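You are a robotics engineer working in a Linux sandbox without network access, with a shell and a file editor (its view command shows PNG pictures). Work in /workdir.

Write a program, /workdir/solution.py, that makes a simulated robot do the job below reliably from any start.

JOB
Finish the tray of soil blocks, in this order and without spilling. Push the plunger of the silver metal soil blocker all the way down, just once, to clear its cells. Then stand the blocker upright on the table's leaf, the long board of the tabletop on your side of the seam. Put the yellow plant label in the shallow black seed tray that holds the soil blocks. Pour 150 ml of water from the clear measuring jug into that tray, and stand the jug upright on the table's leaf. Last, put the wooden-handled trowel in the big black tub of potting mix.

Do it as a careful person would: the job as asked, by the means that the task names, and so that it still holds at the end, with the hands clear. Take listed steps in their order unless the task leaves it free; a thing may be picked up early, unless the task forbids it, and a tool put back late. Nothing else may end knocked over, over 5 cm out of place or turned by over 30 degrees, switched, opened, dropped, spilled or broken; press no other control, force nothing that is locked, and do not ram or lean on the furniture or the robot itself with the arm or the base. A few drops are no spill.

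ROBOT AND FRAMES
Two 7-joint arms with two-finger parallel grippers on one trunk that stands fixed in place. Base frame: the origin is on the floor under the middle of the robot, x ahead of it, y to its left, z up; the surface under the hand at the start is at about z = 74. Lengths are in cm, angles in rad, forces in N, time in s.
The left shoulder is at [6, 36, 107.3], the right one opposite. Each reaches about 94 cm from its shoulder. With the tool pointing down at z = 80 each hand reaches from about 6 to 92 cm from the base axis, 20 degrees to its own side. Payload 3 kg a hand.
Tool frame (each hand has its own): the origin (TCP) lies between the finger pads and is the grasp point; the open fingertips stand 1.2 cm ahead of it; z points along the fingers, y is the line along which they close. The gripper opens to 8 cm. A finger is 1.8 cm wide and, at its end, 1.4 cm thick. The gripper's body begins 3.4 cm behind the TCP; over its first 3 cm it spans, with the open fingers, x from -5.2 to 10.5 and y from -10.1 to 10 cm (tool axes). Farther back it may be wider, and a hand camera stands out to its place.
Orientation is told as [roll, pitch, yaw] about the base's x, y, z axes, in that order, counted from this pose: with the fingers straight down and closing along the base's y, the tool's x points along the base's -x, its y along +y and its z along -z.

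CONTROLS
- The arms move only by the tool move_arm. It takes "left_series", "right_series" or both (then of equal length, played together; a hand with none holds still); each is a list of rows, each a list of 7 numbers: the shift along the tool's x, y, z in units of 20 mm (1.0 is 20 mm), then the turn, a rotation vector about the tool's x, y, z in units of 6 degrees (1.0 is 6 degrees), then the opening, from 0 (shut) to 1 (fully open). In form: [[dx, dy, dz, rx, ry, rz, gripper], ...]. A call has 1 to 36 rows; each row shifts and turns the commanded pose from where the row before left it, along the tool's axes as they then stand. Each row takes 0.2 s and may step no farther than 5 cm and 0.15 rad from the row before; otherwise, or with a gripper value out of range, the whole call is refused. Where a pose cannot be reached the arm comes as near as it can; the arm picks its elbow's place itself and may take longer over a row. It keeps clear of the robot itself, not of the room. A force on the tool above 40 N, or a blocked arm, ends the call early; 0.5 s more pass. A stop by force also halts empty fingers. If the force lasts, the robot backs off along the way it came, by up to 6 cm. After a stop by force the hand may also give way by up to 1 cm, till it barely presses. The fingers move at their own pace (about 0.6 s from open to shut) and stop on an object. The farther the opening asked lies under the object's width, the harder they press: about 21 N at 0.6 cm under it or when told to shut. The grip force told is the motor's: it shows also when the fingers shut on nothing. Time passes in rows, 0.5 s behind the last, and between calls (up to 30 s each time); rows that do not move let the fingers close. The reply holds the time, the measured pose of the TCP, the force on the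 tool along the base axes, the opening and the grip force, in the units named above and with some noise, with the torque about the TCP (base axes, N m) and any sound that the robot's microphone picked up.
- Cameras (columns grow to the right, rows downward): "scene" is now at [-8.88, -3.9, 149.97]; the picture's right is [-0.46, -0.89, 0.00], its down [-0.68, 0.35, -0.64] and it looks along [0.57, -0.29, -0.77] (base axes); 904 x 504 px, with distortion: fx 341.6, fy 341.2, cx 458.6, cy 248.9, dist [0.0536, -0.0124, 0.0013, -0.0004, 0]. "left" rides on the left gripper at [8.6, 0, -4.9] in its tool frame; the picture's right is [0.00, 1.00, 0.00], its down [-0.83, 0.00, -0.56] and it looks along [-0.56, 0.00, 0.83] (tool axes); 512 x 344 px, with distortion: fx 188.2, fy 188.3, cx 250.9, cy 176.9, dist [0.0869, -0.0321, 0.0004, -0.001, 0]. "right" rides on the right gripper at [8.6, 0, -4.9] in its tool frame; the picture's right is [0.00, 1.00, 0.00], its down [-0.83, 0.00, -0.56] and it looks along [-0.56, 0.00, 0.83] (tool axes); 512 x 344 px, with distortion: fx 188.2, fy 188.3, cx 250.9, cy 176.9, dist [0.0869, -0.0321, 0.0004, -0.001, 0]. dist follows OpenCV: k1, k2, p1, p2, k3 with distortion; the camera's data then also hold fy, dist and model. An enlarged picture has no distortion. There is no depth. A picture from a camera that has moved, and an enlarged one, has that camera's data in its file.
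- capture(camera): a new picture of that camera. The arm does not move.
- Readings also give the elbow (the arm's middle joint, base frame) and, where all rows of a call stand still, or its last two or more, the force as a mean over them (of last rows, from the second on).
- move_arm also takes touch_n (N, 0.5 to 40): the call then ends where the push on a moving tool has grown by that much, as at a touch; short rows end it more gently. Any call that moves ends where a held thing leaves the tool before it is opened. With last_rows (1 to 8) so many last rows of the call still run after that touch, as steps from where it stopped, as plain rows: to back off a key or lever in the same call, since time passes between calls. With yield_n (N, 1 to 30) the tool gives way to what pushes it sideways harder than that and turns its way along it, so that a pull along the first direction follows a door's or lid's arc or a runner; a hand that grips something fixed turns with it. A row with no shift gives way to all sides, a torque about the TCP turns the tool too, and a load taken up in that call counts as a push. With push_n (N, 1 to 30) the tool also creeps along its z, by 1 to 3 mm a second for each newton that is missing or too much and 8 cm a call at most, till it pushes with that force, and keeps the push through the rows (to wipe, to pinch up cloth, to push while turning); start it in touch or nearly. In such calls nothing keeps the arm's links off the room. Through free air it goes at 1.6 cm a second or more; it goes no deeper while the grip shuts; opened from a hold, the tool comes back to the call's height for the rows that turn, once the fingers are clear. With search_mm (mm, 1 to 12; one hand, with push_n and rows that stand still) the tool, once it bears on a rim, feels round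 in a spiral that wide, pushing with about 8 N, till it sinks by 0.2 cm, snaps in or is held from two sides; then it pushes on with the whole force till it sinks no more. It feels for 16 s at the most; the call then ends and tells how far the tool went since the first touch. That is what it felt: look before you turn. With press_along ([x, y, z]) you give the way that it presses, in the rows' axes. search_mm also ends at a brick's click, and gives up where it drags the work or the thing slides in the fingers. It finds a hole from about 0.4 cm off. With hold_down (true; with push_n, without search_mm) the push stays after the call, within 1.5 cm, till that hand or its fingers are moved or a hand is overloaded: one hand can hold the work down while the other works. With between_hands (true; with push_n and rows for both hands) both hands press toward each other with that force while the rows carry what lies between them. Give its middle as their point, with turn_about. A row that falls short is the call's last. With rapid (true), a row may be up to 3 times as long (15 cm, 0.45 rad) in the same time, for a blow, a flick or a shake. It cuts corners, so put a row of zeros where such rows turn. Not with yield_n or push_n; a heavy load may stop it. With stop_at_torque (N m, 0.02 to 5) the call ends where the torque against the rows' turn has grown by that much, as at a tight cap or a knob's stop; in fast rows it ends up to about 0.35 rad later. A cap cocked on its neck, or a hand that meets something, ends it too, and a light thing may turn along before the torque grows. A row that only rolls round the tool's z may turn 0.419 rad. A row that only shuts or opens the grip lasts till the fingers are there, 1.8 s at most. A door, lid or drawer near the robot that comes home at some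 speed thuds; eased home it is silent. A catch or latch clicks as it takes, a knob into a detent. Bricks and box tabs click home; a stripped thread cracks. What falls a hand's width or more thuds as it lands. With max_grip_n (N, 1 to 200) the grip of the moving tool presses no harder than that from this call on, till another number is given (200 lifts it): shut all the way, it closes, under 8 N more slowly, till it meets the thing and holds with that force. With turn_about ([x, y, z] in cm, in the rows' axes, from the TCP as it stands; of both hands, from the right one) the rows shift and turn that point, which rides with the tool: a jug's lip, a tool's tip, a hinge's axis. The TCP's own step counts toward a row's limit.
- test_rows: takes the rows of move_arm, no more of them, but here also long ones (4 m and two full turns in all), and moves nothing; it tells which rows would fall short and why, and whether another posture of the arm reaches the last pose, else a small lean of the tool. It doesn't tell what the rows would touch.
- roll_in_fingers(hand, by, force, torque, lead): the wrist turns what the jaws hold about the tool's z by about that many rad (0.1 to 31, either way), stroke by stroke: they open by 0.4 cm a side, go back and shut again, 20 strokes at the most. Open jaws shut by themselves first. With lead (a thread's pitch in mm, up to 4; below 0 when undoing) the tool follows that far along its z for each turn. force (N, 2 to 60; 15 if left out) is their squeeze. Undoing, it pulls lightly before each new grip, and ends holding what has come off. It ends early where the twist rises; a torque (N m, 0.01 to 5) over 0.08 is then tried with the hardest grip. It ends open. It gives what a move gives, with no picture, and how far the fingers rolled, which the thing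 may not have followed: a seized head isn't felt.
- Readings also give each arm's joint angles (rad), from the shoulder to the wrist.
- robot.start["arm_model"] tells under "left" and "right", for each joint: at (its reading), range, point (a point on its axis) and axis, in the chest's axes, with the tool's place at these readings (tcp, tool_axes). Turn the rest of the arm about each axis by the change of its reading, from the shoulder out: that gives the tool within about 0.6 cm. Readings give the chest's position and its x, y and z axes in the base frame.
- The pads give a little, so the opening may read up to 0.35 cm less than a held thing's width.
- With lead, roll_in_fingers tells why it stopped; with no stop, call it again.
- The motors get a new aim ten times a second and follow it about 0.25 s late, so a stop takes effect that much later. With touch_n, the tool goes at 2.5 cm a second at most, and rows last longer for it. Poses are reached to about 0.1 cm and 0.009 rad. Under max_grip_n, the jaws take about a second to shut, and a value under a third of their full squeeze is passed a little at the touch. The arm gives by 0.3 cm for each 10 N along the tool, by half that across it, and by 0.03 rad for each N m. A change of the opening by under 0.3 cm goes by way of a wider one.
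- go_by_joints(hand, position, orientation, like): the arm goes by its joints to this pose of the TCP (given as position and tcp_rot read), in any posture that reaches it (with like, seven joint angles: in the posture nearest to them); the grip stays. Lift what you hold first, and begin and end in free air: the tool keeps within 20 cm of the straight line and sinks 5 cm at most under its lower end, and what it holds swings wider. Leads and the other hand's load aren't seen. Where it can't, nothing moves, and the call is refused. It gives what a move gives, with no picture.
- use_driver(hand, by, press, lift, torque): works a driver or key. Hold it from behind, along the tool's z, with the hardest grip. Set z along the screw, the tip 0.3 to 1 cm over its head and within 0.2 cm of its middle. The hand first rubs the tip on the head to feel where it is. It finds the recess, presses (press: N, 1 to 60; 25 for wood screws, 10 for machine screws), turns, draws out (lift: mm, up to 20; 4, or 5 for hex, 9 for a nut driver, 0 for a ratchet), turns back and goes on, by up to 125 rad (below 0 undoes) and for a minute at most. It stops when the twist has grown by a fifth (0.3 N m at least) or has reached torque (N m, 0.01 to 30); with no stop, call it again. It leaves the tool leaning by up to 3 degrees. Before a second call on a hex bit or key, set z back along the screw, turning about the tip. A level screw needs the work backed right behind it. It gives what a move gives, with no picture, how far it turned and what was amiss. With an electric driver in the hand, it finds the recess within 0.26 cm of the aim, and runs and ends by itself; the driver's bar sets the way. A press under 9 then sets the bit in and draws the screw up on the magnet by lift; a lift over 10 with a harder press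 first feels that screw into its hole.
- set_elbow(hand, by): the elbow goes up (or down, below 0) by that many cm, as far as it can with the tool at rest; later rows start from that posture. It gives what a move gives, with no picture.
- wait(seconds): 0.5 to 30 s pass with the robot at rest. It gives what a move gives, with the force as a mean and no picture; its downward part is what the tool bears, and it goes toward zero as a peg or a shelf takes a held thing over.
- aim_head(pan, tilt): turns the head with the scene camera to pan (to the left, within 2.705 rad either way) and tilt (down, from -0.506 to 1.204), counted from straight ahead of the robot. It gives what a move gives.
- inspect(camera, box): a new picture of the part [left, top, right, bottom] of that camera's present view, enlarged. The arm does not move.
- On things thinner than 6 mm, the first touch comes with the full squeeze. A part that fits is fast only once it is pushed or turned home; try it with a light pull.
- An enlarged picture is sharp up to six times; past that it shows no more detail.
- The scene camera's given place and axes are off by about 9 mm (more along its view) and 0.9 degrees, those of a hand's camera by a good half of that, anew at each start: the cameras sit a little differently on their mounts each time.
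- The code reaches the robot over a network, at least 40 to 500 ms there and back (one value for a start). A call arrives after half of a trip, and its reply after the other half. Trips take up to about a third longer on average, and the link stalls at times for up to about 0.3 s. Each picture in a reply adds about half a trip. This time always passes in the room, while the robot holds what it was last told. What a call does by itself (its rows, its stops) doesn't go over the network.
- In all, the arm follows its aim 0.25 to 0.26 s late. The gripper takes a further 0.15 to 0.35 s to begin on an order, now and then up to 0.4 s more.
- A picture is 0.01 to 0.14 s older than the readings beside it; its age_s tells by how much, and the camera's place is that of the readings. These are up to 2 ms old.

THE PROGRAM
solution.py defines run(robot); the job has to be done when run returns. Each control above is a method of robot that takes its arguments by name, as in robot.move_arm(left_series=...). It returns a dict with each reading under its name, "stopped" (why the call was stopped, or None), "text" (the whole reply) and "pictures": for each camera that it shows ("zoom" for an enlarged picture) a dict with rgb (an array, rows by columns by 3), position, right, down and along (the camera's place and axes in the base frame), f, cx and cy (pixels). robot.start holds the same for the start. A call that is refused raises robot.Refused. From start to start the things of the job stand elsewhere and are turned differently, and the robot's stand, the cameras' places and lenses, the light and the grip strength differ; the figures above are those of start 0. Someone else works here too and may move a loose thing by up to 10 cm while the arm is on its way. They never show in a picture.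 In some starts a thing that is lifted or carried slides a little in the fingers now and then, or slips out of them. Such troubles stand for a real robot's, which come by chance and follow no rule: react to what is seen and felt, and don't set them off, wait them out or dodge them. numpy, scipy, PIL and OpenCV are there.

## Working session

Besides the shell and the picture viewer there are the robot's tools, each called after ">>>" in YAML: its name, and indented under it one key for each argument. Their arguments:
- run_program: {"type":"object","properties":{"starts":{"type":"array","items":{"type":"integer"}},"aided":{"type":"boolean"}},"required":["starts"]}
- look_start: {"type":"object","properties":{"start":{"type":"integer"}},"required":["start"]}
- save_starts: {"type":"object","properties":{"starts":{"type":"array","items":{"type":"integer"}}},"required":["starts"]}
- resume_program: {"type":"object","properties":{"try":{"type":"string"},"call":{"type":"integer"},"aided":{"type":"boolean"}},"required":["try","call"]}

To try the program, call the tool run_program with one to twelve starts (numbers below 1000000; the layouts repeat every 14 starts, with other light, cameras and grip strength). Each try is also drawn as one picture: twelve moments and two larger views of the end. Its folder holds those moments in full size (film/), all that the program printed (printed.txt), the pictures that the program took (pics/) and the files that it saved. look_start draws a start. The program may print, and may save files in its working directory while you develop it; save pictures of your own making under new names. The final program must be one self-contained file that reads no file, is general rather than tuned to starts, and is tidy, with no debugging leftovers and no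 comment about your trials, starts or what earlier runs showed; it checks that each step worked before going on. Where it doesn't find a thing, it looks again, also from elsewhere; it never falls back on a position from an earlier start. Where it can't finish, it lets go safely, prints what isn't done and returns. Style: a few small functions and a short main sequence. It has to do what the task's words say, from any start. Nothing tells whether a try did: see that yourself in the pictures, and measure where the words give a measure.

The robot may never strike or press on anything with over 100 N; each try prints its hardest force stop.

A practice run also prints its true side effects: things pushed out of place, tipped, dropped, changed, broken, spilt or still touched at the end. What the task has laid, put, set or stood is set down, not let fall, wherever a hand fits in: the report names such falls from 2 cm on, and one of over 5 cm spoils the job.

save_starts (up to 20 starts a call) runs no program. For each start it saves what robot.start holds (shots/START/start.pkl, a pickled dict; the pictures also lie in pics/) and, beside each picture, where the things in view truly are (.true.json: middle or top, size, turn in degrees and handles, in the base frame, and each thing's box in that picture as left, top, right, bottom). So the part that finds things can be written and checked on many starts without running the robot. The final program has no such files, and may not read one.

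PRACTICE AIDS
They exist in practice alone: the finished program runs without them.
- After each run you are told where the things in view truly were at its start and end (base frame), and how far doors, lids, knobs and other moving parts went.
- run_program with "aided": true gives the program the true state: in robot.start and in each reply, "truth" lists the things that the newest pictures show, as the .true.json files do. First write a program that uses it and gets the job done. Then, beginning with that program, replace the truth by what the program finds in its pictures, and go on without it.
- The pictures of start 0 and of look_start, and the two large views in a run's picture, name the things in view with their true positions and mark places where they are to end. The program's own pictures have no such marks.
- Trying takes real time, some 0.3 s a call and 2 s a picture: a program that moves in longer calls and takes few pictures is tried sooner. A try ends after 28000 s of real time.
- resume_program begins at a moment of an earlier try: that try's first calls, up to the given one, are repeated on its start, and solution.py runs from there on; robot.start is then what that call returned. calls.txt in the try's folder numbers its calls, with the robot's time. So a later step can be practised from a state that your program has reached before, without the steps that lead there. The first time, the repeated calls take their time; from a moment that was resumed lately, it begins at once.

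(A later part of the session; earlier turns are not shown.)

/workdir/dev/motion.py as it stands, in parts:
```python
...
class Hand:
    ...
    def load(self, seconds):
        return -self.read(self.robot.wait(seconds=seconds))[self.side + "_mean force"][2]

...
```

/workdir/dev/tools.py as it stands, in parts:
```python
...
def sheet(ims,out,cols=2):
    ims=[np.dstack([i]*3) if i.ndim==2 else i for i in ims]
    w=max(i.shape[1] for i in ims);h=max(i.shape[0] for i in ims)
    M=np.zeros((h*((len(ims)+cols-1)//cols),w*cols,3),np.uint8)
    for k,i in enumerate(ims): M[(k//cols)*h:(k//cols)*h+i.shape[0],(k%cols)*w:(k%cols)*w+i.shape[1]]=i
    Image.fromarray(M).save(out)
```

```bash
cd /workdir; cat dev/e8.py; cat dev/e9.py; cat dev/tools.py; cat dev/lib0.py; cat lg; cat mont.py
```

```text
def run(robot):
    robot=Spy(robot)
    L,R=Hand(robot,'left'),Hand(robot,'right')
    def T(n):
        t=robot.T[n]; c=np.array((t.get('centre') or t['top'])[:2]); y=np.radians(t['yaw'])
        if n=='measuring jug': c=c-1.7*heading(y)
        if n=='garden trowel': y+=np.pi/2
        return np.r_[c,y]
    def survey():
        robot.capture(camera='scene'); robot.inspect(camera='scene',box=[250,190,690,436])
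    def approach(name,off,z,hover,yaws,opening,hands):
        H=None
        for k in range(4):
            p=T(name); xy=p[:2]+off*heading(p[2])
            opts=[(h,at(xy,z,p[2]+y)) for h in hands for y in yaws]
            opts=[o for o in opts if abs(o[0].polar(o[1])[5])<2.6]
            opts.sort(key=lambda o:(not 31<o[0].polar(o[1])[0]<77, hands.index(o[0]), abs(o[0].polar(o[1])[5])))
            h,g=opts[0]
            if H and H is not h: H.park()
            H=h; H.opening=opening
            H.reaches(at(xy,110,g[5]),g)
            if k==0: H.move(np.r_[H.pose[:2],110,H.pose[3:]],at(xy,110,g[5])); H.look()
            H.move(at(xy,hover,g[5])); H.look()
            if np.linalg.norm(T(name)[:2]-p[:2])<.3: return H,g
    def grab(name,off,z,hover,yaws,opening,hands,gap):
        for k in range(3):
            H,g=approach(name,off,z,hover,yaws,opening,hands)
            H.move(g,step=.4,touch_n=3); H.jaws(0)
            H.level(H.pose[2]+2,step=.4)
            if H.gap>gap: return H
            H.jaws(opening); H.level(hover); H.look()
    L.park(); R.park()
    robot.aim_head(pan=.1,tilt=.9); survey()
    leaf=T('table leaf'); tray=T('seed tray'); tub=T('mixing tub')
    for H in (R,L):
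        c=np.array([42,-5]) if H is R else np.array([52,35])
        for y in (-1.3,0,1.3):
            y+=-H.sign*.3
            H.move(at(c-4*heading(y),108,y,0,.25)); H.look()
        if H is R: H.park()
    H,g=approach('soil blocker',0,101.4,108,(0,np.pi),1,[L])
    H.jaws(0); H.level(103); H.level(100,step=.3,touch_n=3); top=H.pose[2]
    H.level(top-5,step=.5)
    H.play([[0]*7]*8,push_n=22)
    H.play([[0,0,0,1/6,0,0,0]]*14+[[0]*7]*3,push_n=22,turn_about=[0,2.7,22])
    H.play([[0,0,0,-1/6,0,0,0]]*14+[[0]*7]*2,push_n=22,turn_about=[0,2.7,22])
    H.level(105,step=.6)
    H=grab('soil blocker',0,99.7,108,(0,np.pi),.6,[L],.3)
    H.load(2); H.level(108,step=1); H.look()
    H.move(at(leaf[:2]+[0,45],108,0),step=2.5); H.look()
    H.level(101.5,step=1.5); H.level(97,step=.3,touch_n=3); H.jaws(.6); H.level(110); H.look()
    H.park(); survey()
    H=grab('plant label',0,75,85,(0,np.pi),.6,[L,R],1)
    H.level(95); H.look()
    spot=tray[:2]+9*heading(tray[2])+[0,3]
    H.move(at(spot,95,tray[2]+H.sign*np.pi/2),step=2.5); H.look()
    H.level(79); H.level(74,step=.3,touch_n=2.5); H.jaws(.45); H.level(100); H.look()
    H.park(); survey()
    H=grab('measuring jug',8,85.6,98,(-np.pi/2,np.pi/2),1,[L,R],4)
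    s=np.sign(wrap(T('measuring jug')[2]-H.pose[5]))
    H.level(90,step=.6); H.look()
    mid=np.array([leaf[0]+8,tray[1]+4])
    H.move(at(mid,94,-s*np.pi/2),step=1.5,turn=.07); H.look()
    lip=tray[:2]+17*heading(tray[2])+[0,3]
    def pp(a,z):
        a=np.radians(a); return at(lip+[15*np.cos(a)+2.9*np.sin(a),0],z+15*np.sin(a)-2.9*np.cos(a),-s*np.pi/2,s*a)
    H.move(pp(25,95),pp(45,89),step=1.5,turn=.04); w0=H.load(15); H.look()
    H.move(pp(61,84),step=1,turn=.02); H.load(6)
    H.move(pp(45,89),step=1,turn=.05); print('POURED',w0,(w0-H.load(15))/.00981); H.look()
    H.move(pp(25,95),at(mid,94,-s*np.pi/2,-s*.05),step=1.5,turn=.05); H.look()
    H.level(88,step=1); H.level(84,step=.25,touch_n=3); H.jaws(1); H.level(100); H.look()
    H.park(); survey()
    H=grab('garden trowel',-6,75.4,90,(0,np.pi),.8,[R,L],1)
    H.load(2); H.level(95,step=2); H.look()
    H.move(at(tub[:2]-[9,0],95,0),step=2.5); H.look()
    H.level(74,step=.5,touch_n=2.5); H.jaws(.6); H.level(100); H.look()
    H.park(); survey()
    print('\n'*1200)

def run(robot):
    robot=Spy(robot)
    L,R=Hand(robot,'left'),Hand(robot,'right')
    def T(n):
        t=robot.T[n]; c=np.array((t.get('centre') or t['top'])[:2]); y=np.radians(t['yaw'])
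        if n=='measuring jug': c=c-1.7*heading(y)
        if n=='garden trowel': y+=np.pi/2
        return np.r_[c,y]
    L.park(); R.park()
    for H in (L,R):
      for xy in ([22.7,23.3],[23,30],[23,38],[24,46],[28,28],[28,36],[28,44],[32,36],[32,46]):
        xy=np.array(xy,float); s=''
        out=(xy-L.shoulder)/np.linalg.norm(xy-L.shoulder)
        for y in np.radians(np.arange(-180,180,45)+27):
            if abs(H.polar(at(xy,0,y))[5])>2.7: s+=' '; continue
            s+='+' if H.reaches(at(xy+(10*out if H is L else [5,-10]),102,y),at(xy,84,y),at(xy,75.2,y)) else '-'
        print(H.side,xy,round(H.polar(at(xy,0,0))[0]),s)
    j=T('measuring jug'); H=R
    xy=j[:2]+8*heading(j[2]); y=j[2]+np.pi/2
    H.move(at(xy,110,y),at(xy,92,y)); H.move(at(xy,83,y),step=.3,touch_n=2.5); z0=H.pose[2]
    for dz in (.1,.6,1.1,1.6,2.1,2.6,3.1):
        H.move(at(xy,z0+dz,y),step=.3); H.jaws(0); print(H.pose[:3],H.gap); H.jaws(.85)
    H.level(108)
    t=T('garden trowel')
    for off,z in ((-4.6,75.35),(-3.6,75.35),(-2,75.35)):
        t=T('garden trowel')
        xy=t[:2]+off*heading(t[2]); H.opening=.6
        H.move(at(xy,100,t[2],0,.4),at(xy,80,t[2],0,.4)); H.move(at(xy,74.5,t[2],0,.4),step=.3,touch_n=2.5); H.level(H.pose[2]+.15); H.jaws(0)
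        p=H.pose.copy(); H.level(85,step=1); print(off,p,H.gap,H.load(5),np.mean([robot.wait(seconds=.5)['right_moment'] for _ in range(8)],0)); H.look(); print(robot.T['garden trowel'])
        H.level(74,step=.4,touch_n=2.5); H.jaws(.6); H.look()
import json, numpy as np, cv2, sys
sys.path.insert(0,'/workdir/dev')
from PIL import Image
def load(f):
    f=f.rsplit('.',1)[0] if f.endswith(('.png','.json')) else f
    p=json.load(open(f+'.json'))
    for k in ('position','right','down','along','dist'):
        if k in p: p[k]=np.array(p[k],float)
    p['rgb']=np.array(Image.open(f+'.png').convert('RGB'))
    return p
from lib0 import project
def plane(p,o,u,v,ur,vr,res=0.03,grid=1.):
    a=np.arange(ur[0],ur[1],res); b=np.arange(vr[1],vr[0],-res)
    P=np.array(o)+a[None,:,None]*np.array(u)+b[:,None,None]*np.array(v)
    uv=project(p,P.reshape(-1,3)).reshape(len(b),len(a),2).astype(np.float32)
    im=cv2.remap(p['rgb'],uv[...,0],uv[...,1],cv2.INTER_CUBIC)
    if grid:
        for x in np.arange(np.ceil(ur[0]),ur[1],grid):
            for y in np.arange(np.ceil(vr[0]),vr[1],grid):
                cv2.circle(im,(int((x-ur[0])/res),int((vr[1]-y)/res)),1,(0,255,0),-1)
            cv2.putText(im,'%g'%x,(int((x-ur[0])/res)-6,12),0,.35,(255,255,0))
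        for y in np.arange(np.ceil(vr[0]),vr[1],grid): cv2.putText(im,'%g'%y,(0,int((vr[1]-y)/res)+4),0,.35,(255,255,0))
    return im
def sheet(ims,out,cols=2):
    ims=[np.dstack([i]*3) if i.ndim==2 else i for i in ims]
    w=max(i.shape[1] for i in ims);h=max(i.shape[0] for i in ims)
    M=np.zeros((h*((len(ims)+cols-1)//cols),w*cols,3),np.uint8)
    for k,i in enumerate(ims): M[(k//cols)*h:(k//cols)*h+i.shape[0],(k%cols)*w:(k%cols)*w+i.shape[1]]=i
    Image.fromarray(M).save(out)
import numpy as np, pickle
from scipy.spatial.transform import Rotation as Rot
DOWN=np.diag([-1.,1.,-1.])
def rz(a): return Rot.from_euler('z',a).as_matrix()
def ry(a): return Rot.from_euler('y',a).as_matrix()
def rx(a): return Rot.from_euler('x',a).as_matrix()
rad=np.radians
def A(*a): return np.array(a,float)
class Arm:
    def __init__(s,robot,side):
        s.robot=robot; s.side=side; s.read(robot.start); s.grip=1.0 if s.gap>7.5 else 0.0
    def read(s,r):
        s.r=r; g=lambda k:r.get(s.side+'_'+k)
        s.p=np.array(g('position')); s.R=Rot.from_euler('xyz',g('tcp_rot')).as_matrix()@DOWN
        s.gap=g('finger_gap'); s.f=np.array(g('mean force') or g('contact_force')); s.q=np.array(g('joint angles')); s.m=g('moment')
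        return r
    def show(s,tag=''):
        print(tag,s.side,'t',s.r['time_s'],'p',s.p,'rot',s.r[s.side+'_tcp_rot'],'f',s.f,'m',s.m,'gap',s.gap,'gf',s.r[s.side+'_gripper_force'],'q',s.q,'stop',s.r['stopped'],[ (k,v) for k,v in s.r.items() if 'sound' in k or 'hear' in k])
    def rows(s,p,R,step=3.,turn=.12,p0=None,R0=None):
        p0=s.p if p0 is None else p0; R0=s.R if R0 is None else R0
        rv=Rot.from_matrix(R0.T@R).as_rotvec()
        n=max(1,int(np.ceil(max(np.linalg.norm(p-p0)/step,np.linalg.norm(rv)/turn))))
        out=[]
        for i in range(n):
            Ri=R0@Rot.from_rotvec(rv*i/n).as_matrix()
            out.append([*(Ri.T@(p-p0)/n/2),*(np.degrees(rv)/n/6),s.grip])
        return out
    def play(s,rows,**kw):
        for i in range(0,len(rows),36):
            r=s.read(s.robot.move_arm(**{s.side+'_series':[[float(v) for v in x] for x in rows[i:i+36]]},**kw))
            if r['stopped']: break
        return r
    def go(s,p=None,R=None,step=3.,turn=.12,**kw):
        return s.play(s.rows(s.p if p is None else np.array(p,float),s.R if R is None else R,step,turn),**kw)
    def jaws(s,g,**kw):
        s.grip=g; return s.play([[0]*6+[g]]*3,**kw)
    def wait(s,t): return s.read(s.robot.wait(seconds=t))
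    def joints(s,p,R,like=None):
        kw={} if like is None else {'like':[float(v) for v in like]}
        return s.read(s.robot.go_by_joints(hand=s.side,position=[float(v) for v in p],orientation=Rot.from_matrix(R@DOWN).as_euler('xyz').tolist(),**kw))
def truth(r,name):
    for t in r.get('truth',[]):
        if t['name']==name: return t
def project(pic,P):
    d=np.atleast_2d(P)-pic['position']
    z=d@pic['along']; x=d@pic['right']/z; y=d@pic['down']/z
    if pic.get('dist') is not None:
        k1,k2,p1,p2,_=pic['dist']; r2=x*x+y*y; k=1+k1*r2+k2*r2*r2
        x,y=x*k+2*p1*x*y+p2*(r2+2*x*x),y*k+p1*(r2+2*y*y)+2*p2*x*y
    return np.stack([pic['f']*x+pic['cx'],pic.get('fy',pic['f'])*y+pic['cy']],-1)
def zoom(robot,cam,P,rad_cm):
    pic=robot.capture(camera=cam)['pictures'][cam]
    u=project(pic,P)[0]; r=rad_cm*pic['f']/((np.array(P)-pic['position'])@pic['along'])
    h,w=pic['rgb'].shape[:2]
    box=[int(max(0,u[0]-r)),int(max(0,u[1]-r)),int(min(w,u[0]+r)),int(min(h,u[1]+r))]
    return robot.inspect(camera=cam,box=box)
#!/bin/bash
# lg file from to
grep -v '^$' $1 | sed 's/: the force on the tool.*//; s/out of reach, approached as far as the arm can//' | awk -v a=$2 -v b=$3 '/^ *#[0-9]+/{n=substr($1,2)+0} n>=a&&n<=b' | sed -E 's/\] \[-?0\.0[0-9]*, -?0\.0[0-9]*, ([^]]*)\] \[/] [\1] [/; s/ move//; s/, / /g' | cut -c1-${4:-200}
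import sys
from PIL import Image
# usage: mont.py out cols scale files...
out,cols,scale=sys.argv[1],int(sys.argv[2]),float(sys.argv[3])
ims=[Image.open(f).convert('RGB') for f in sys.argv[4:]]
ims=[i.resize((int(i.width*scale),int(i.height*scale)),Image.LANCZOS) for i in ims]
w=max(i.width for i in ims);h=max(i.height for i in ims)
M=Image.new('RGB',(w*cols,h*((len(ims)+cols-1)//cols)))
for k,i in enumerate(ims): M.paste(i,((k%cols)*w,(k//cols)*h))
M.save(out)
```

```bash
cd /workdir; ls runs/010_start0 runs/010_start0/pics; python3 -c "
import pickle
L=pickle.load(open('runs/010_start0/log.pkl','rb'))
for l in L: print(l[0],l[1],l[2],list(l[3]),l[5])
print(L[1][3]); print(L[2][3]); print(L[3][3])
for k,v in L[2][4].items(): print(v)
"; cat runs/010_start0/pics/001*.json
```

```text
runs/010_start0:
calls.txt
film
film.png
log.pkl
pics
printed.txt
solution.py

runs/010_start0/pics:
000_left.json
000_left.png
000_right.json
000_right.png
000_scene.json
000_scene.png
007_scene.json
007_scene.png
008_zoom.json
008_zoom.png
010_right.json
010_right.png
013_right.json
013_right.png
015_right.json
015_right.png
020_left.json
020_left.png
023_left.json
023_left.png
025_left.json
025_left.png
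029_left.json
029_left.png
031_left.json
031_left.png
045_left.json
045_left.png
048_left.json
048_left.png
056_left.json
056_left.png
060_left.json
060_left.png
066_left.json
066_left.png
070_scene.json
070_scene.png
071_zoom.json
071_zoom.png
075_right.json
075_right.png
077_right.json
077_right.png
084_right.json
084_right.png
086_right.json
086_right.png
093_right.json
093_right.png
096_scene.json
096_scene.png
097_zoom.json
097_zoom.png
100_left.json
100_left.png
103_left.json
103_left.png
109_left.json
109_left.png
112_left.json
112_left.png
116_left.json
116_left.png
123_left.json
123_left.png
125_left.json
125_left.png
131_left.json
131_left.png
134_scene.json
134_scene.png
135_zoom.json
135_zoom.png
139_left.json
139_left.png
142_left.json
142_left.png
150_left.json
150_left.png
152_left.json
152_left.png
156_left.json
156_left.png
161_scene.json
161_scene.png
162_zoom.json
162_zoom.png
0 start {} ['scene', 'right', 'left'] {'left_position': [57.51, 17.64, 119.86], 'left_tcp_rot': [0.0, 0.0, 0.0], 'right_position': [49.72, -27.77, 119.37], 'right_tcp_rot': [0.0, 0.0, 0.0], 'chest position': [0.0, 0.01, 107.29]}
6 capture {'camera': 'scene'} ['scene'] {}
7 inspect {'camera': 'scene', 'box': [250, 190, 690, 436]} ['zoom'] {}
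9 capture {'camera': 'right'} ['right'] {}
11 capture {'camera': 'right'} ['right'] {}
13 capture {'camera': 'right'} ['right'] {}
17 capture {'camera': 'left'} ['left'] {}
19 capture {'camera': 'left'} ['left'] {}
21 capture {'camera': 'left'} ['left'] {}
24 capture {'camera': 'left'} ['left'] {}
26 capture {'camera': 'left'} ['left'] {}
37 capture {'camera': 'left'} ['left'] {}
39 capture {'camera': 'left'} ['left'] {}
45 capture {'camera': 'left'} ['left'] {}
48 capture {'camera': 'left'} ['left'] {}
53 capture {'camera': 'left'} ['left'] {}
56 capture {'camera': 'scene'} ['scene'] {}
57 inspect {'camera': 'scene', 'box': [250, 190, 690, 436]} ['zoom'] {}
60 capture {'camera': 'right'} ['right'] {}
62 capture {'camera': 'right'} ['right'] {}
67 capture {'camera': 'right'} ['right'] {}
69 capture {'camera': 'right'} ['right'] {}
74 capture {'camera': 'right'} ['right'] {}
77 capture {'camera': 'scene'} ['scene'] {}
78 inspect {'camera': 'scene', 'box': [250, 190, 690, 436]} ['zoom'] {}
81 capture {'camera': 'left'} ['left'] {}
83 capture {'camera': 'left'} ['left'] {}
88 capture {'camera': 'left'} ['left'] {}
90 capture {'camera': 'left'} ['left'] {}
93 capture {'camera': 'left'} ['left'] {}
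98 capture {'camera': 'left'} ['left'] {}
100 capture {'camera': 'left'} ['left'] {}
105 capture {'camera': 'left'} ['left'] {}
108 capture {'camera': 'scene'} ['scene'] {}
109 inspect {'camera': 'scene', 'box': [250, 190, 690, 436]} ['zoom'] {}
113 capture {'camera': 'left'} ['left'] {}
115 capture {'camera': 'left'} ['left'] {}
122 capture {'camera': 'left'} ['left'] {}
124 capture {'camera': 'left'} ['left'] {}
128 capture {'camera': 'left'} ['left'] {}
132 capture {'camera': 'scene'} ['scene'] {}
133 inspect {'camera': 'scene', 'box': [250, 190, 690, 436]} ['zoom'] {}
{'scene': {'position': array([ -8.1 ,   0.82, 149.79]), 'right': array([ 0.0983, -0.9952,  0.    ]), 'down': array([-0.7801, -0.0771, -0.6209]), 'along': array([ 0.6179,  0.0611, -0.7839]), 'f': 341.6, 'cx': 458.6, 'cy': 248.9, 'fy': 341.2, 'dist': array([ 0.0536, -0.0124,  0.0013, -0.0004,  0.    ]), 'model': 'radial', 'age_s': 0.044}}
{'zoom': {'position': array([ -8.1 ,   0.82, 149.79]), 'right': array([ 0.0983, -0.9952,  0.    ]), 'down': array([-0.7801, -0.0771, -0.6209]), 'along': array([ 0.6179,  0.0611, -0.7839]), 'f': 711.7, 'cx': 429.1, 'cy': 122.6, 'age_s': 0.031}}
{'right': {'position': array([ 36.22,   4.48, 114.84]), 'right': array([ 0.8432,  0.5375, -0.0037]), 'down': array([ 0.5068, -0.7925,  0.3392]), 'along': array([ 0.1794, -0.2879, -0.9407]), 'f': 188.2, 'cx': 250.9, 'cy': 176.9, 'fy': 188.3, 'dist': array([ 0.0869, -0.0321,  0.0004, -0.001 ,  0.    ]), 'model': 'radial', 'age_s': 0.049}}
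{'name': 'soil blocker plunger', 'centre': [69.4, 1.8, 85.1], 'handles': [[69.3, 1.8, 100.2]], 'moves': 'slides', 'axis': [0.0, 0.0, -1.0], 'now': -0.0, 'shut_open': [0.0, 5.3]}
{'name': 'soil blocker', 'centre': [69.3, 1.8, 83.2], 'size': [21.1, 5.4, 17.4], 'yaw': -180.0, 'tilt': 0, 'foot_top_z': [74.5, 91.9]}
{'name': 'table leaf', 'top': [35.0, 20.0, 74.0], 'size': [26.0, 124.0], 'yaw': -180.0}
{'name': 'plant label', 'centre': [27.6, 17.9, 74.1], 'size': [10.0, 1.8, 0.2], 'yaw': -97.0, 'tilt': 0, 'foot_top_z': [74.0, 74.2]}
{'name': 'seed tray', 'centre': [81.3, 1.0, 77.2], 'size': [54.3, 27.4, 6.4], 'yaw': 176.0, 'tilt': 0, 'foot_top_z': [74.0, 80.4]}
{'name': 'measuring jug', 'centre': [35.0, -6.6, 81.2], 'size': [17.3, 12.0, 14.5], 'yaw': -108.0, 'tilt': 0, 'foot_top_z': [74.0, 88.5], 'handles': [[32.5, -14.2, 82.0]]}
{'name': 'garden trowel', 'centre': [33.1, -34.7, 74.6], 'size': [6.2, 3.9, 30.0], 'yaw': -90.0, 'tilt': 84, 'foot_top_z': [71.1, 78.1]}
{'name': 'mixing tub', 'centre': [79.9, -34.5, 81.8], 'size': [66.7, 50.7, 15.6], 'yaw': 178.0, 'tilt': 0, 'foot_top_z': [74.0, 89.6]}cat: 'runs/010_start0/pics/001*.json': No such file or directory
```

View /workdir/start0/pics/000_scene.png

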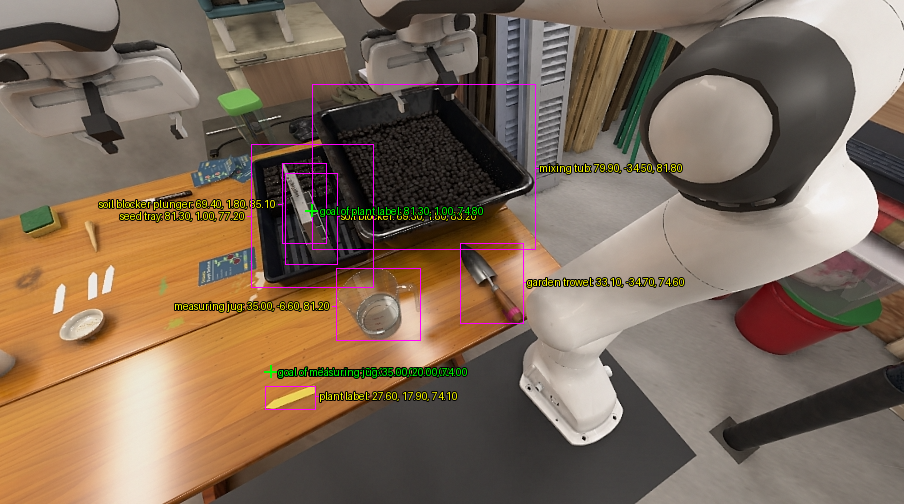

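```bash
cd /workdir; python3 mont.py v/a.png 2 1 runs/010_start0/pics/007_scene.png runs/010_start0/pics/008_zoom.png runs/010_start1/pics/007_scene.png runs/010_start1/pics/008_zoom.png; python3 mont.py v/b.png 2 1 runs/010_start6/pics/007_scene.png runs/010_start6/pics/008_zoom.png runs/010_start11/pics/007_scene.png runs/010_start11/pics/008_zoom.png
```

```text
(no output)
```

View /workdir/v/a.png

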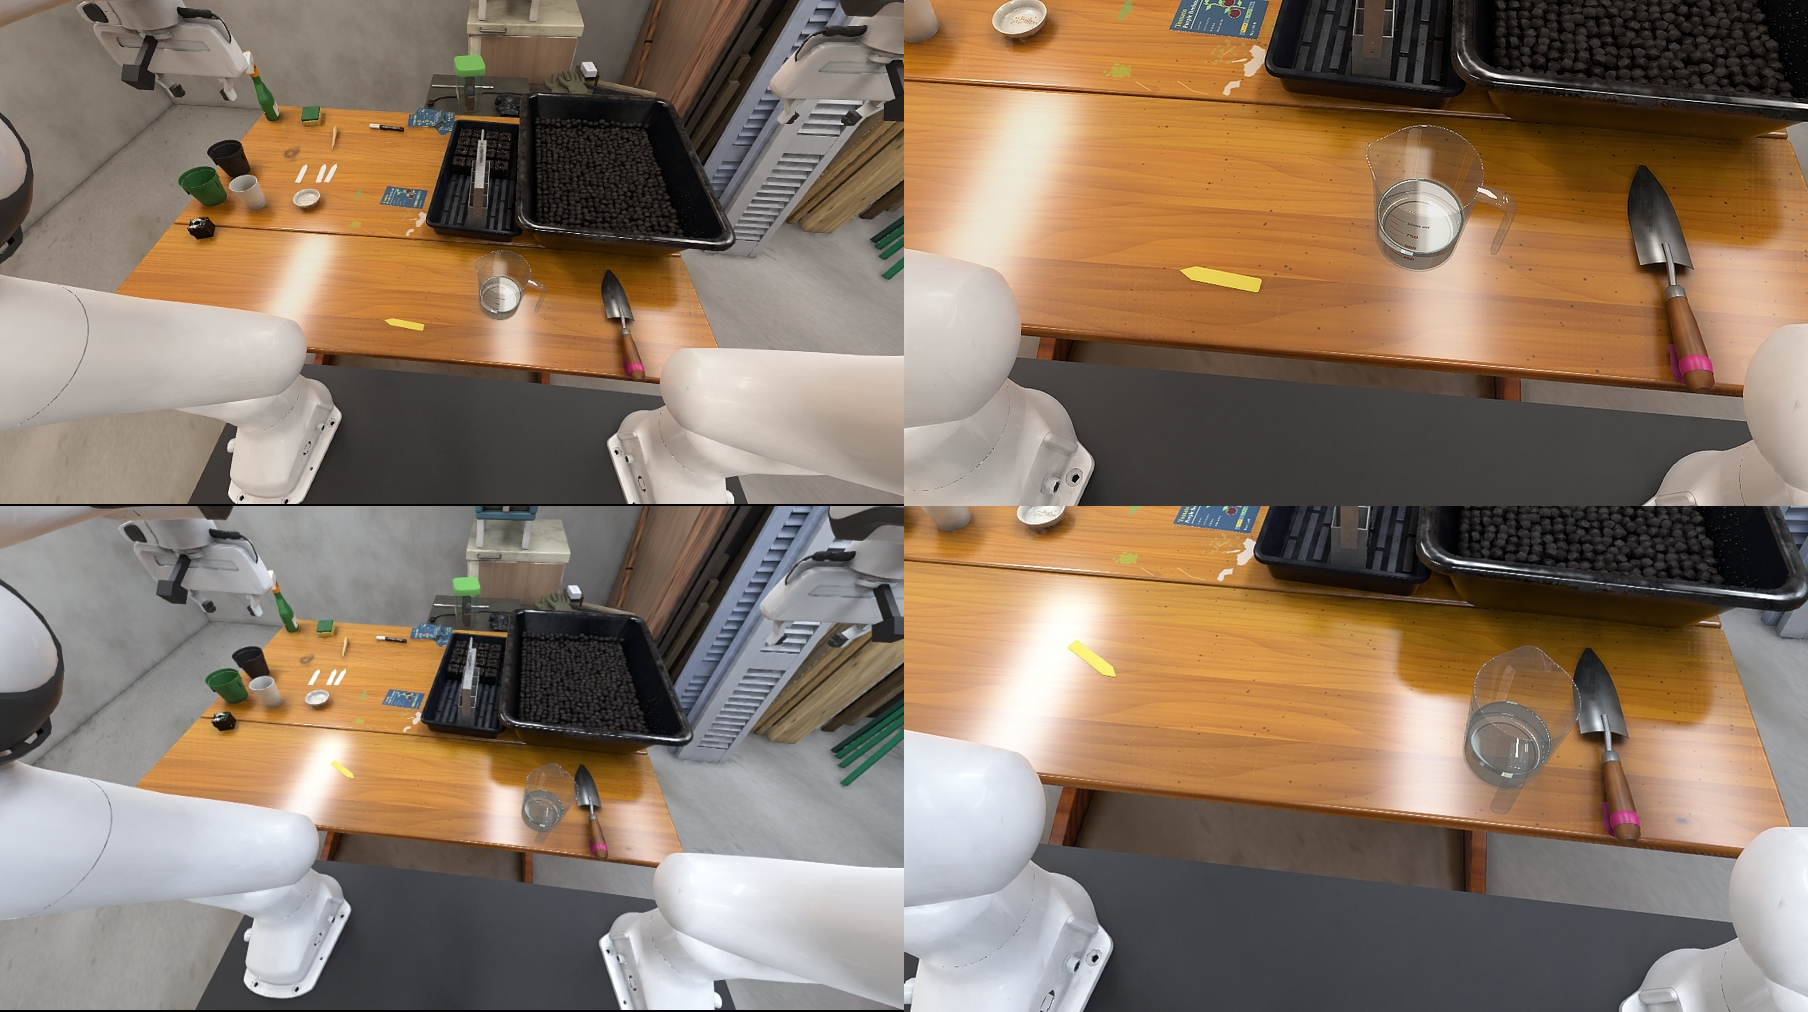

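View /workdir/v/b.png

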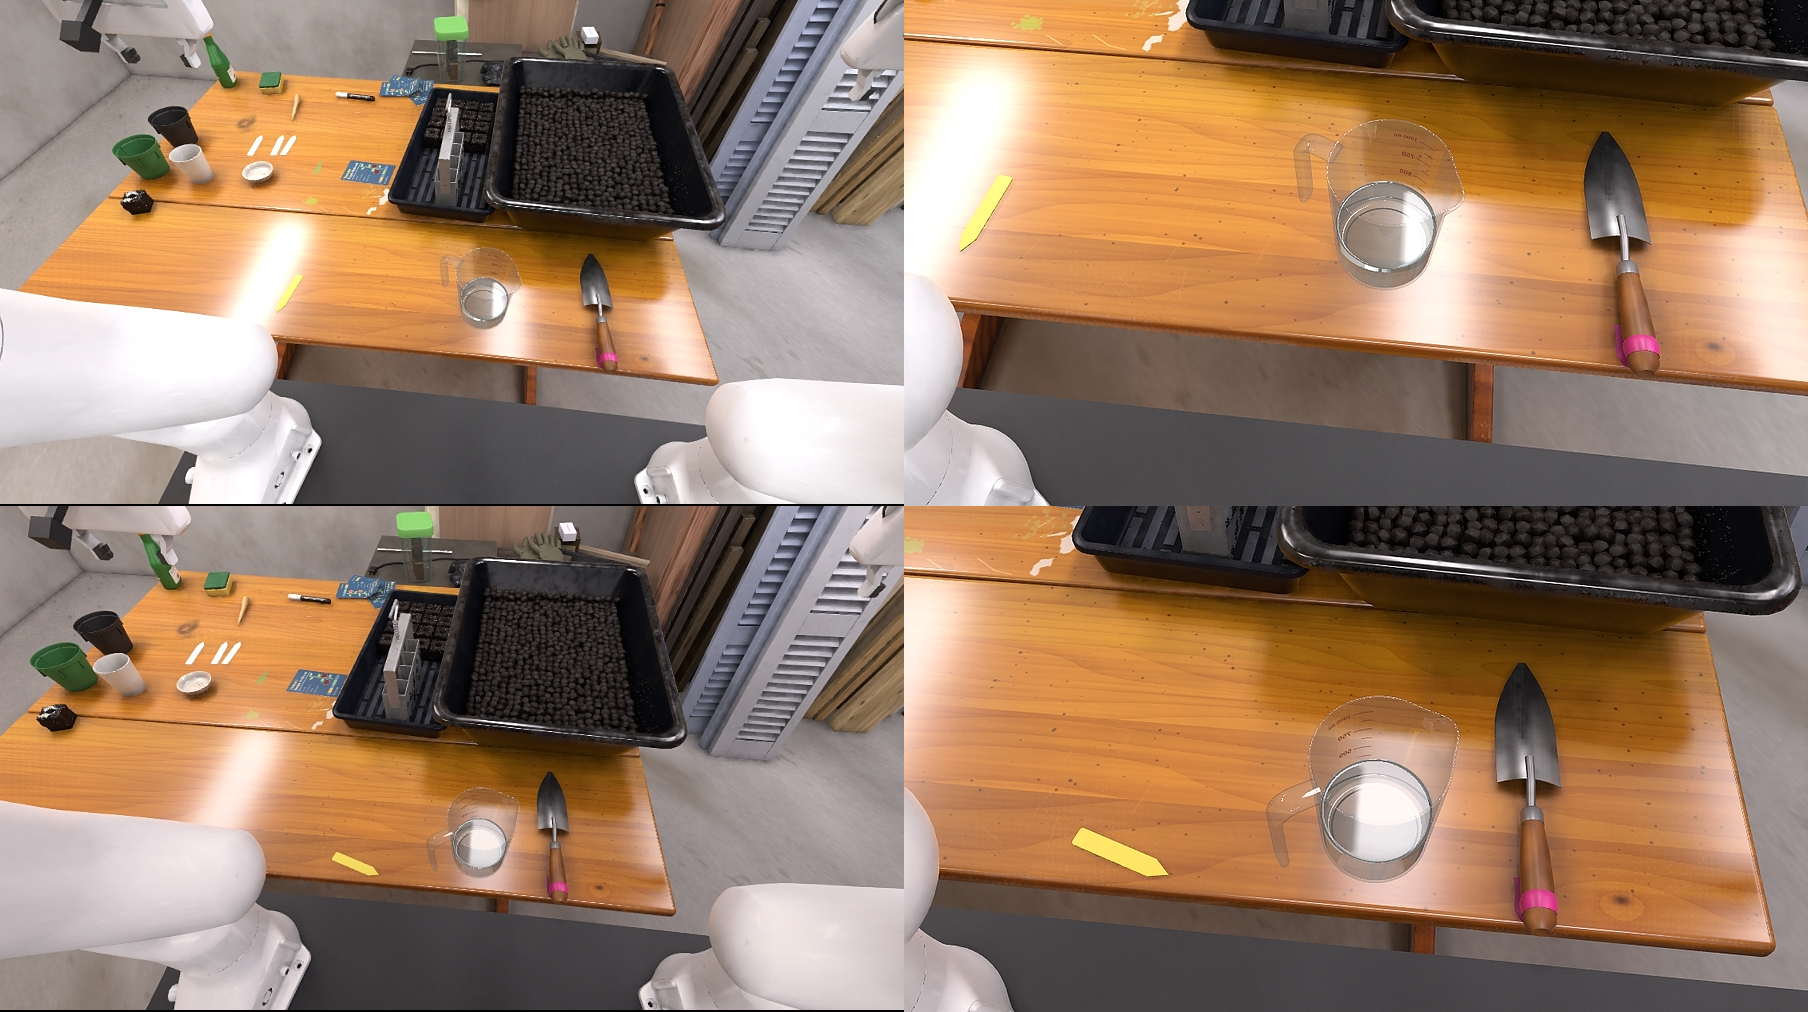

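```bash
cd /workdir; cd runs/010_start0/pics; python3 /workdir/mont.py /workdir/v/a.png 4 0.95 010_right.png 013_right.png 015_right.png 020_left.png 023_left.png 025_left.png 029_left.png 031_left.png 075_right.png 077_right.png 100_left.png 103_left.png; cd ../../010_start6/pics; ls | grep png | tr '\n' ' '
```

```text
000_left.png 000_right.png 000_scene.png 007_scene.png 008_zoom.png 010_right.png 013_right.png 016_right.png 021_left.png 024_left.png 026_left.png 030_left.png 032_left.png 047_left.png 049_left.png 057_left.png 060_left.png 066_left.png 070_scene.png 071_zoom.png 074_left.png 077_left.png 083_left.png 086_left.png 093_left.png 096_scene.png 097_zoom.png 100_left.png 102_left.png 109_left.png 112_left.png 116_left.png 123_left.png 125_left.png 131_left.png 134_scene.png 135_zoom.png 138_left.png 140_left.png 148_left.png 151_left.png 154_left.png 162_left.png 164_left.png 168_left.png 172_scene.png 173_zoom.png 
```

View /workdir/v/a.png

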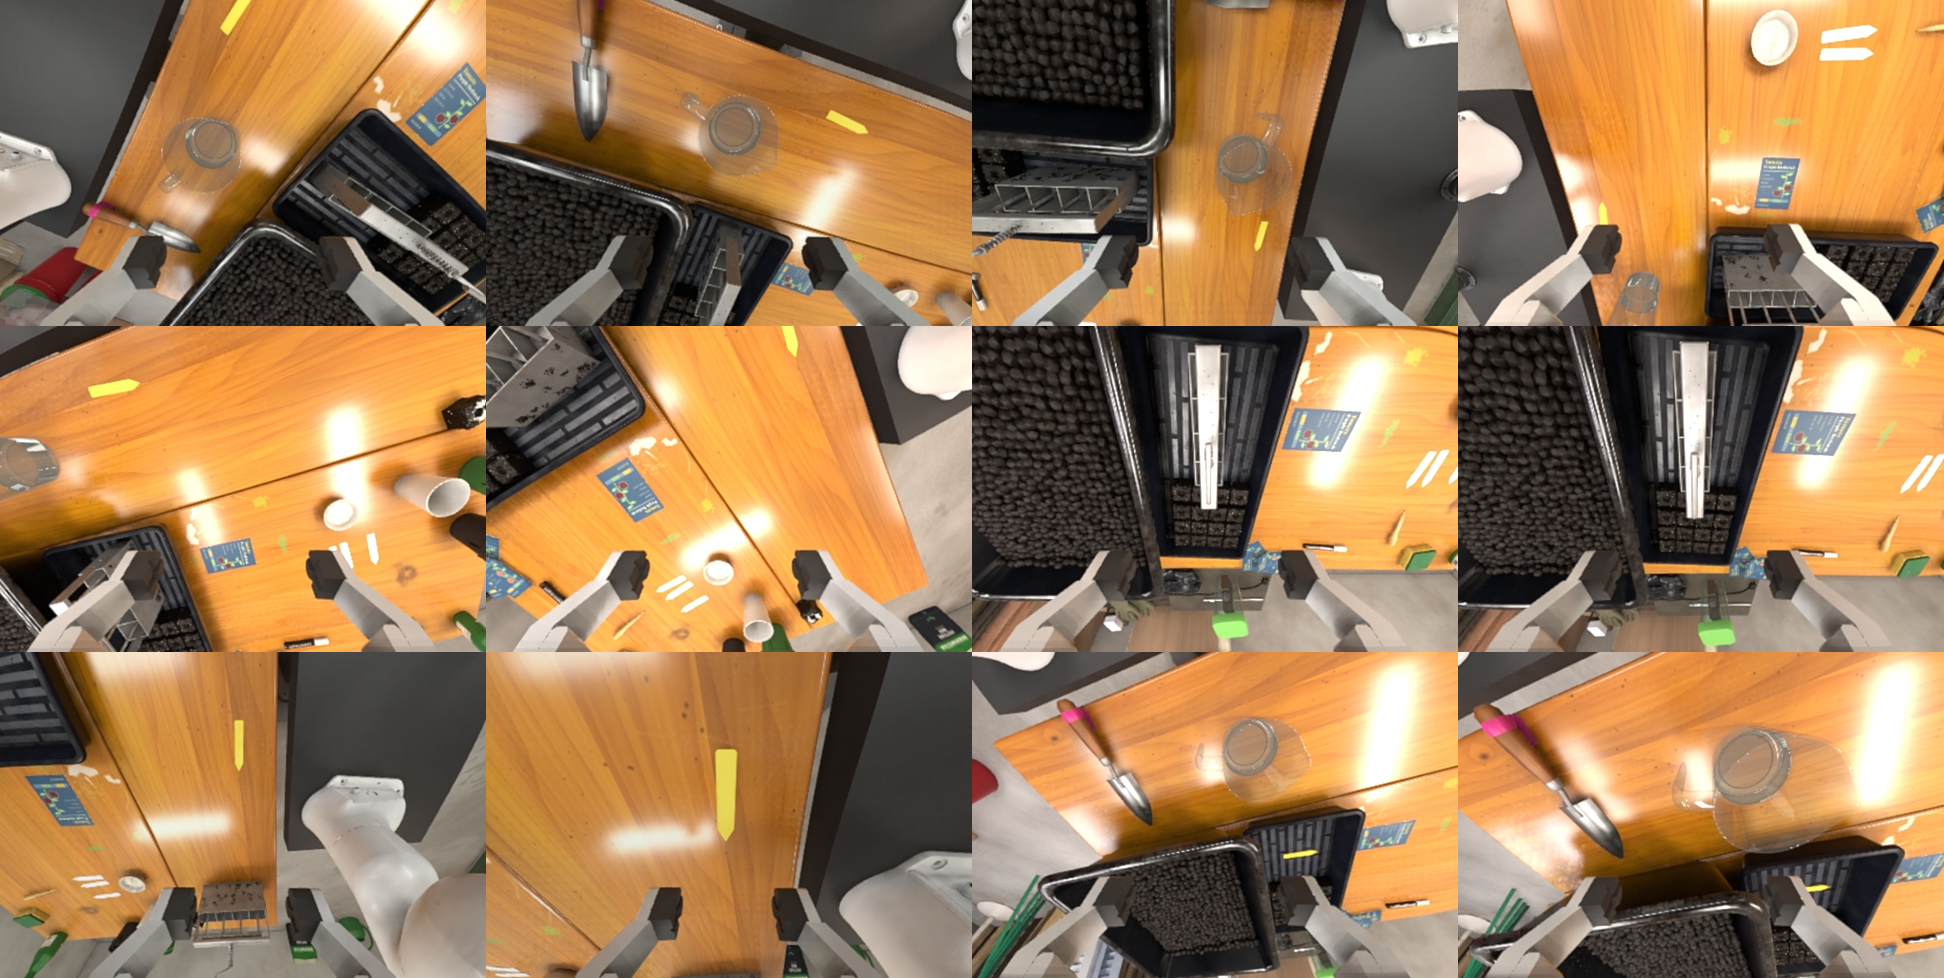

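```bash
cd /workdir; cat > dev/lay.py <<'E'
import json,glob,numpy as np
for s in range(14):
    T={}
    for f in glob.glob(f'shots/{s}/pics/*.true.json'):
        d=json.load(open(f)); d=d if isinstance(d,list) else d.get('things',d)
        for t in d: T[t['name']]=t
    L=np.array(T['table leaf']['top'][:2]); o=f'{s:2d} leaf {L}'
    P={}
    for n in ('plant label','measuring jug'):
        if n in T:
            c=np.array(T[n]['centre'][:2]); y=np.radians(T[n]['yaw'])
            if 'jug' in n: c=c-1.7*np.array([np.cos(y),np.sin(y)])
            P[n]=c; o+=f' {n[-5:]} {c.round(1)} rel {(c-L).round(1)} yaw {T[n]["yaw"]}'
    if len(P)==2: o+=' d %.0f'%np.linalg.norm(P['plant label']-P['measuring jug'])
    j=json.load(open(f'shots/{s}/pics/000_scene.json')); k=json.load(open(f'shots/{s}/pics/000_left.json'))
    print(o, j['f'], k['f'])
E
python3 dev/lay.py; cat > dev/ch.py <<'E'
from tools import *
ims=[]
for f,b in (('runs/010_start1/pics/008_zoom',(500,110,760,330)),('runs/010_start0/pics/103_left',(200,40,390,200)),('runs/010_start6/pics/102_left',(130,30,390,250))):
    im=load(f)['rgb'][b[1]:b[3],b[0]:b[2]]; im=cv2.resize(im,(450,380),interpolation=cv2.INTER_CUBIC); ims.append(im); x=im.astype(float)
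    for w in ([0,0,1],[-.5,0,1],[0,-1,1]):
        c=x@w; c=c-np.median(c); ims.append(np.clip(128+c*2.5,0,255).astype(np.uint8))
sheet(ims,'v/a.png',4)
E
PYTHONPATH=dev python3 dev/ch.py
```

```text
 0 leaf [35. 20.] label [27.6 17.9] rel [-7.4 -2.1] yaw -97.0 g jug [35.5 -5. ] rel [  0.5 -25. ] yaw -108.0 d 24 341.6 188.2
 1 leaf [40. 25.] label [43.2 42. ] rel [ 3.2 17. ] yaw 59.0 g jug [ 34.5 -16.3] rel [ -5.5 -41.3] yaw 171.0 d 59 307.7 188.2
 2 leaf [40. 30.] label [42.5 42.6] rel [ 2.5 12.6] yaw -55.0 g jug [31.4 -7.5] rel [ -8.6 -37.5] yaw 0.0 d 51 393.1 188.2
 3 leaf [35. 30.] label [31.2 12.2] rel [ -3.8 -17.8] yaw -89.0 g jug [27.6 -8.1] rel [ -7.4 -38.1] yaw -40.0 d 21 316.9 188.2
 4 leaf [35. 30.] label [39.9 41.8] rel [ 4.9 11.8] yaw 127.0 g jug [30.9 13.8] rel [ -4.1 -16.2] yaw 21.0 d 29 297.7 188.2
 5 leaf [40. 25.] label [37.6 27. ] rel [-2.4  2. ] yaw 118.0 g jug [34.4  0.7] rel [ -5.6 -24.3] yaw 143.0 d 27 355.9 188.2
 6 leaf [40. 30.] label [35.2 43.9] rel [-4.8 13.9] yaw -9.0 g jug [35.4 -0.2] rel [ -4.6 -30.2] yaw 68.0 d 44 387.0 188.2
 7 leaf [35. 30.] label [48.1 33.3] rel [13.1  3.3] yaw 174.0 g jug [27.5 -8.9] rel [ -7.5 -38.9] yaw -10.0 d 47 387.0 188.2
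 8 leaf [35. 25.] label [36.8 38.7] rel [ 1.8 13.7] yaw -80.0 g jug [ 29.  -17.4] rel [ -6.  -42.4] yaw 98.0 d 57 408.2 188.2
 9 leaf [35. 30.] label [42.2 26.1] rel [ 7.2 -3.9] yaw -116.0 g jug [31.5 -7.4] rel [ -3.5 -37.4] yaw -59.0 d 35 308.1 188.2
10 leaf [35. 35.] label [36.5 47.3] rel [ 1.5 12.3] yaw -179.0 g jug [28.   8.9] rel [ -7.  -26.1] yaw -103.0 d 39 370.0 188.2
11 leaf [35. 40.] label [22.7 23.3] rel [-12.3 -16.7] yaw 72.0 g jug [27.4 -0.2] rel [ -7.6 -40.2] yaw 121.0 d 24 412.5 188.2
12 leaf [35. 30.] label [47.3 40. ] rel [12.3 10. ] yaw -150.0 g jug [31.2 10. ] rel [ -3.8 -20. ] yaw -95.0 d 34 318.9 188.2
13 leaf [40. 25.] label [32.2 24.1] rel [-7.8 -0.9] yaw -178.0 g jug [36.  -8.5] rel [ -4.  -33.5] yaw 29.0 d 33 304.7 188.2Traceback (most recent call last):
  File "/workdir/dev/ch.py", line 1, in <module>
    from tools import *
  File "/workdir/dev/tools.py", line 1, in <module>
    import json, numpy as np, cv2, sys
ModuleNotFoundError: No module named 'cv2'
```

View /workdir/v/a.png

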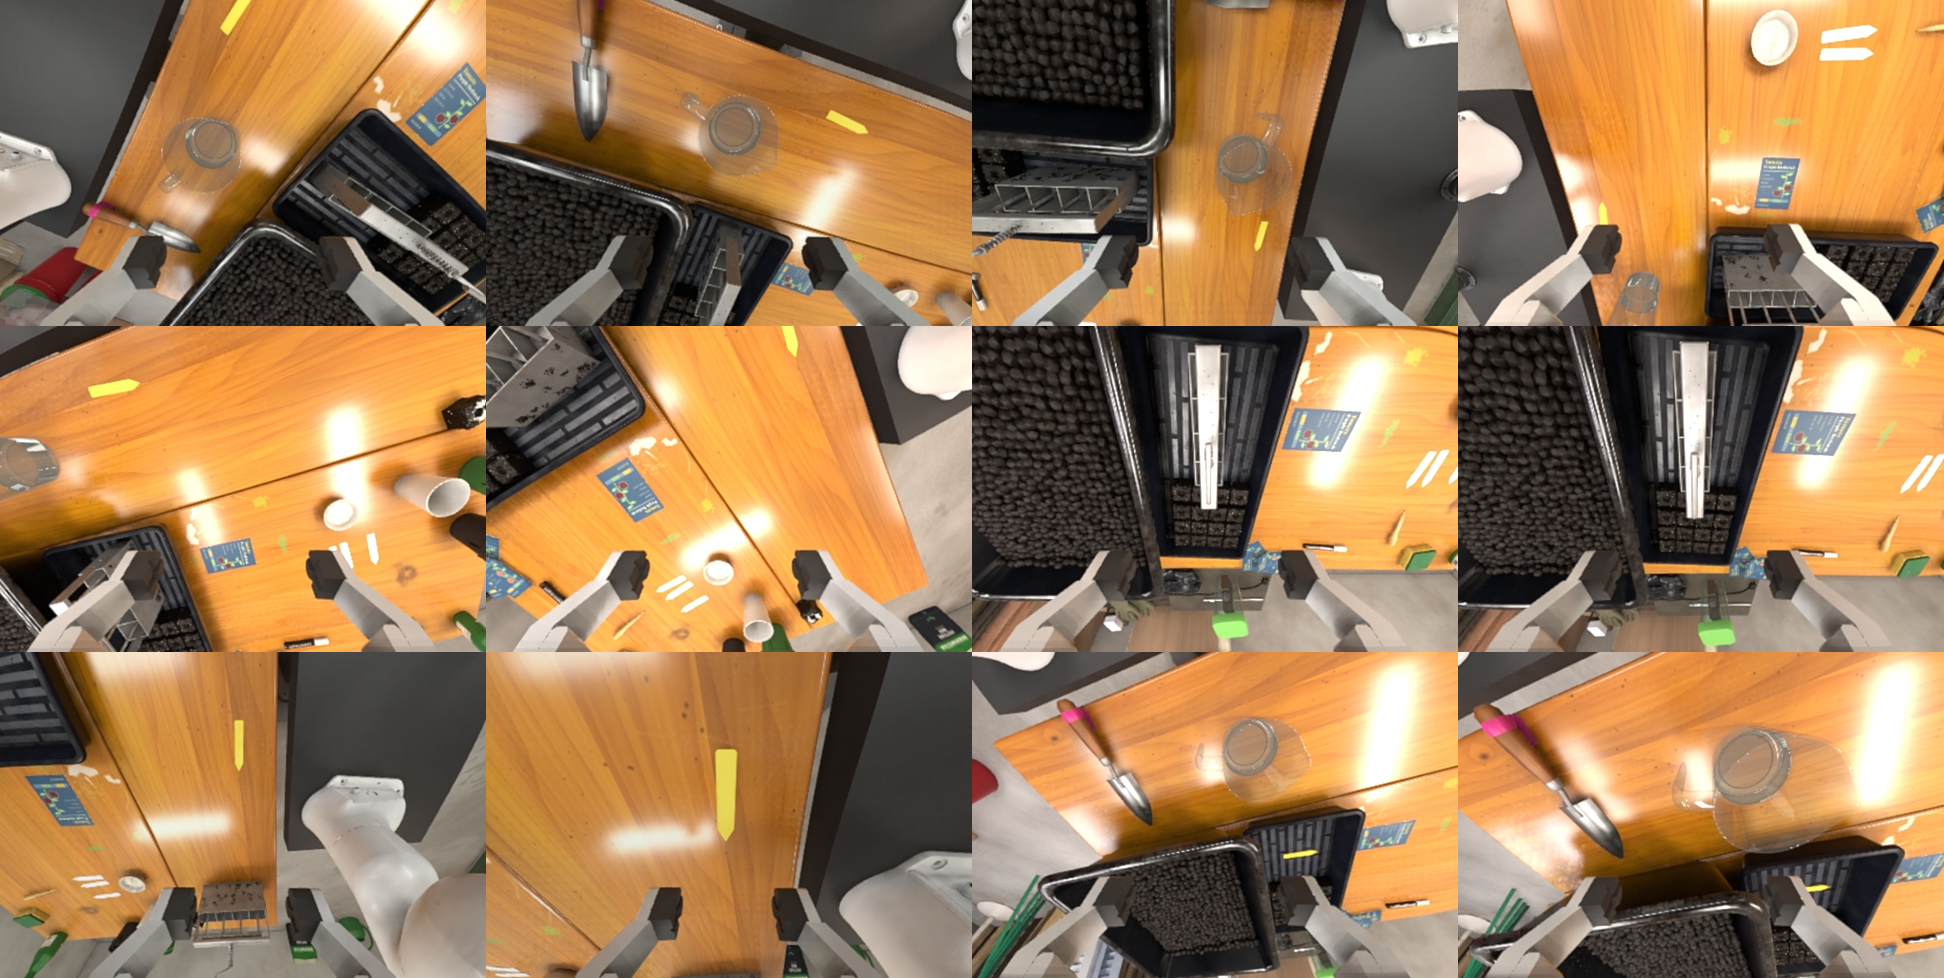

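```bash
cd /workdir; python3 dev/ch.py
```

```text
(no output)
```

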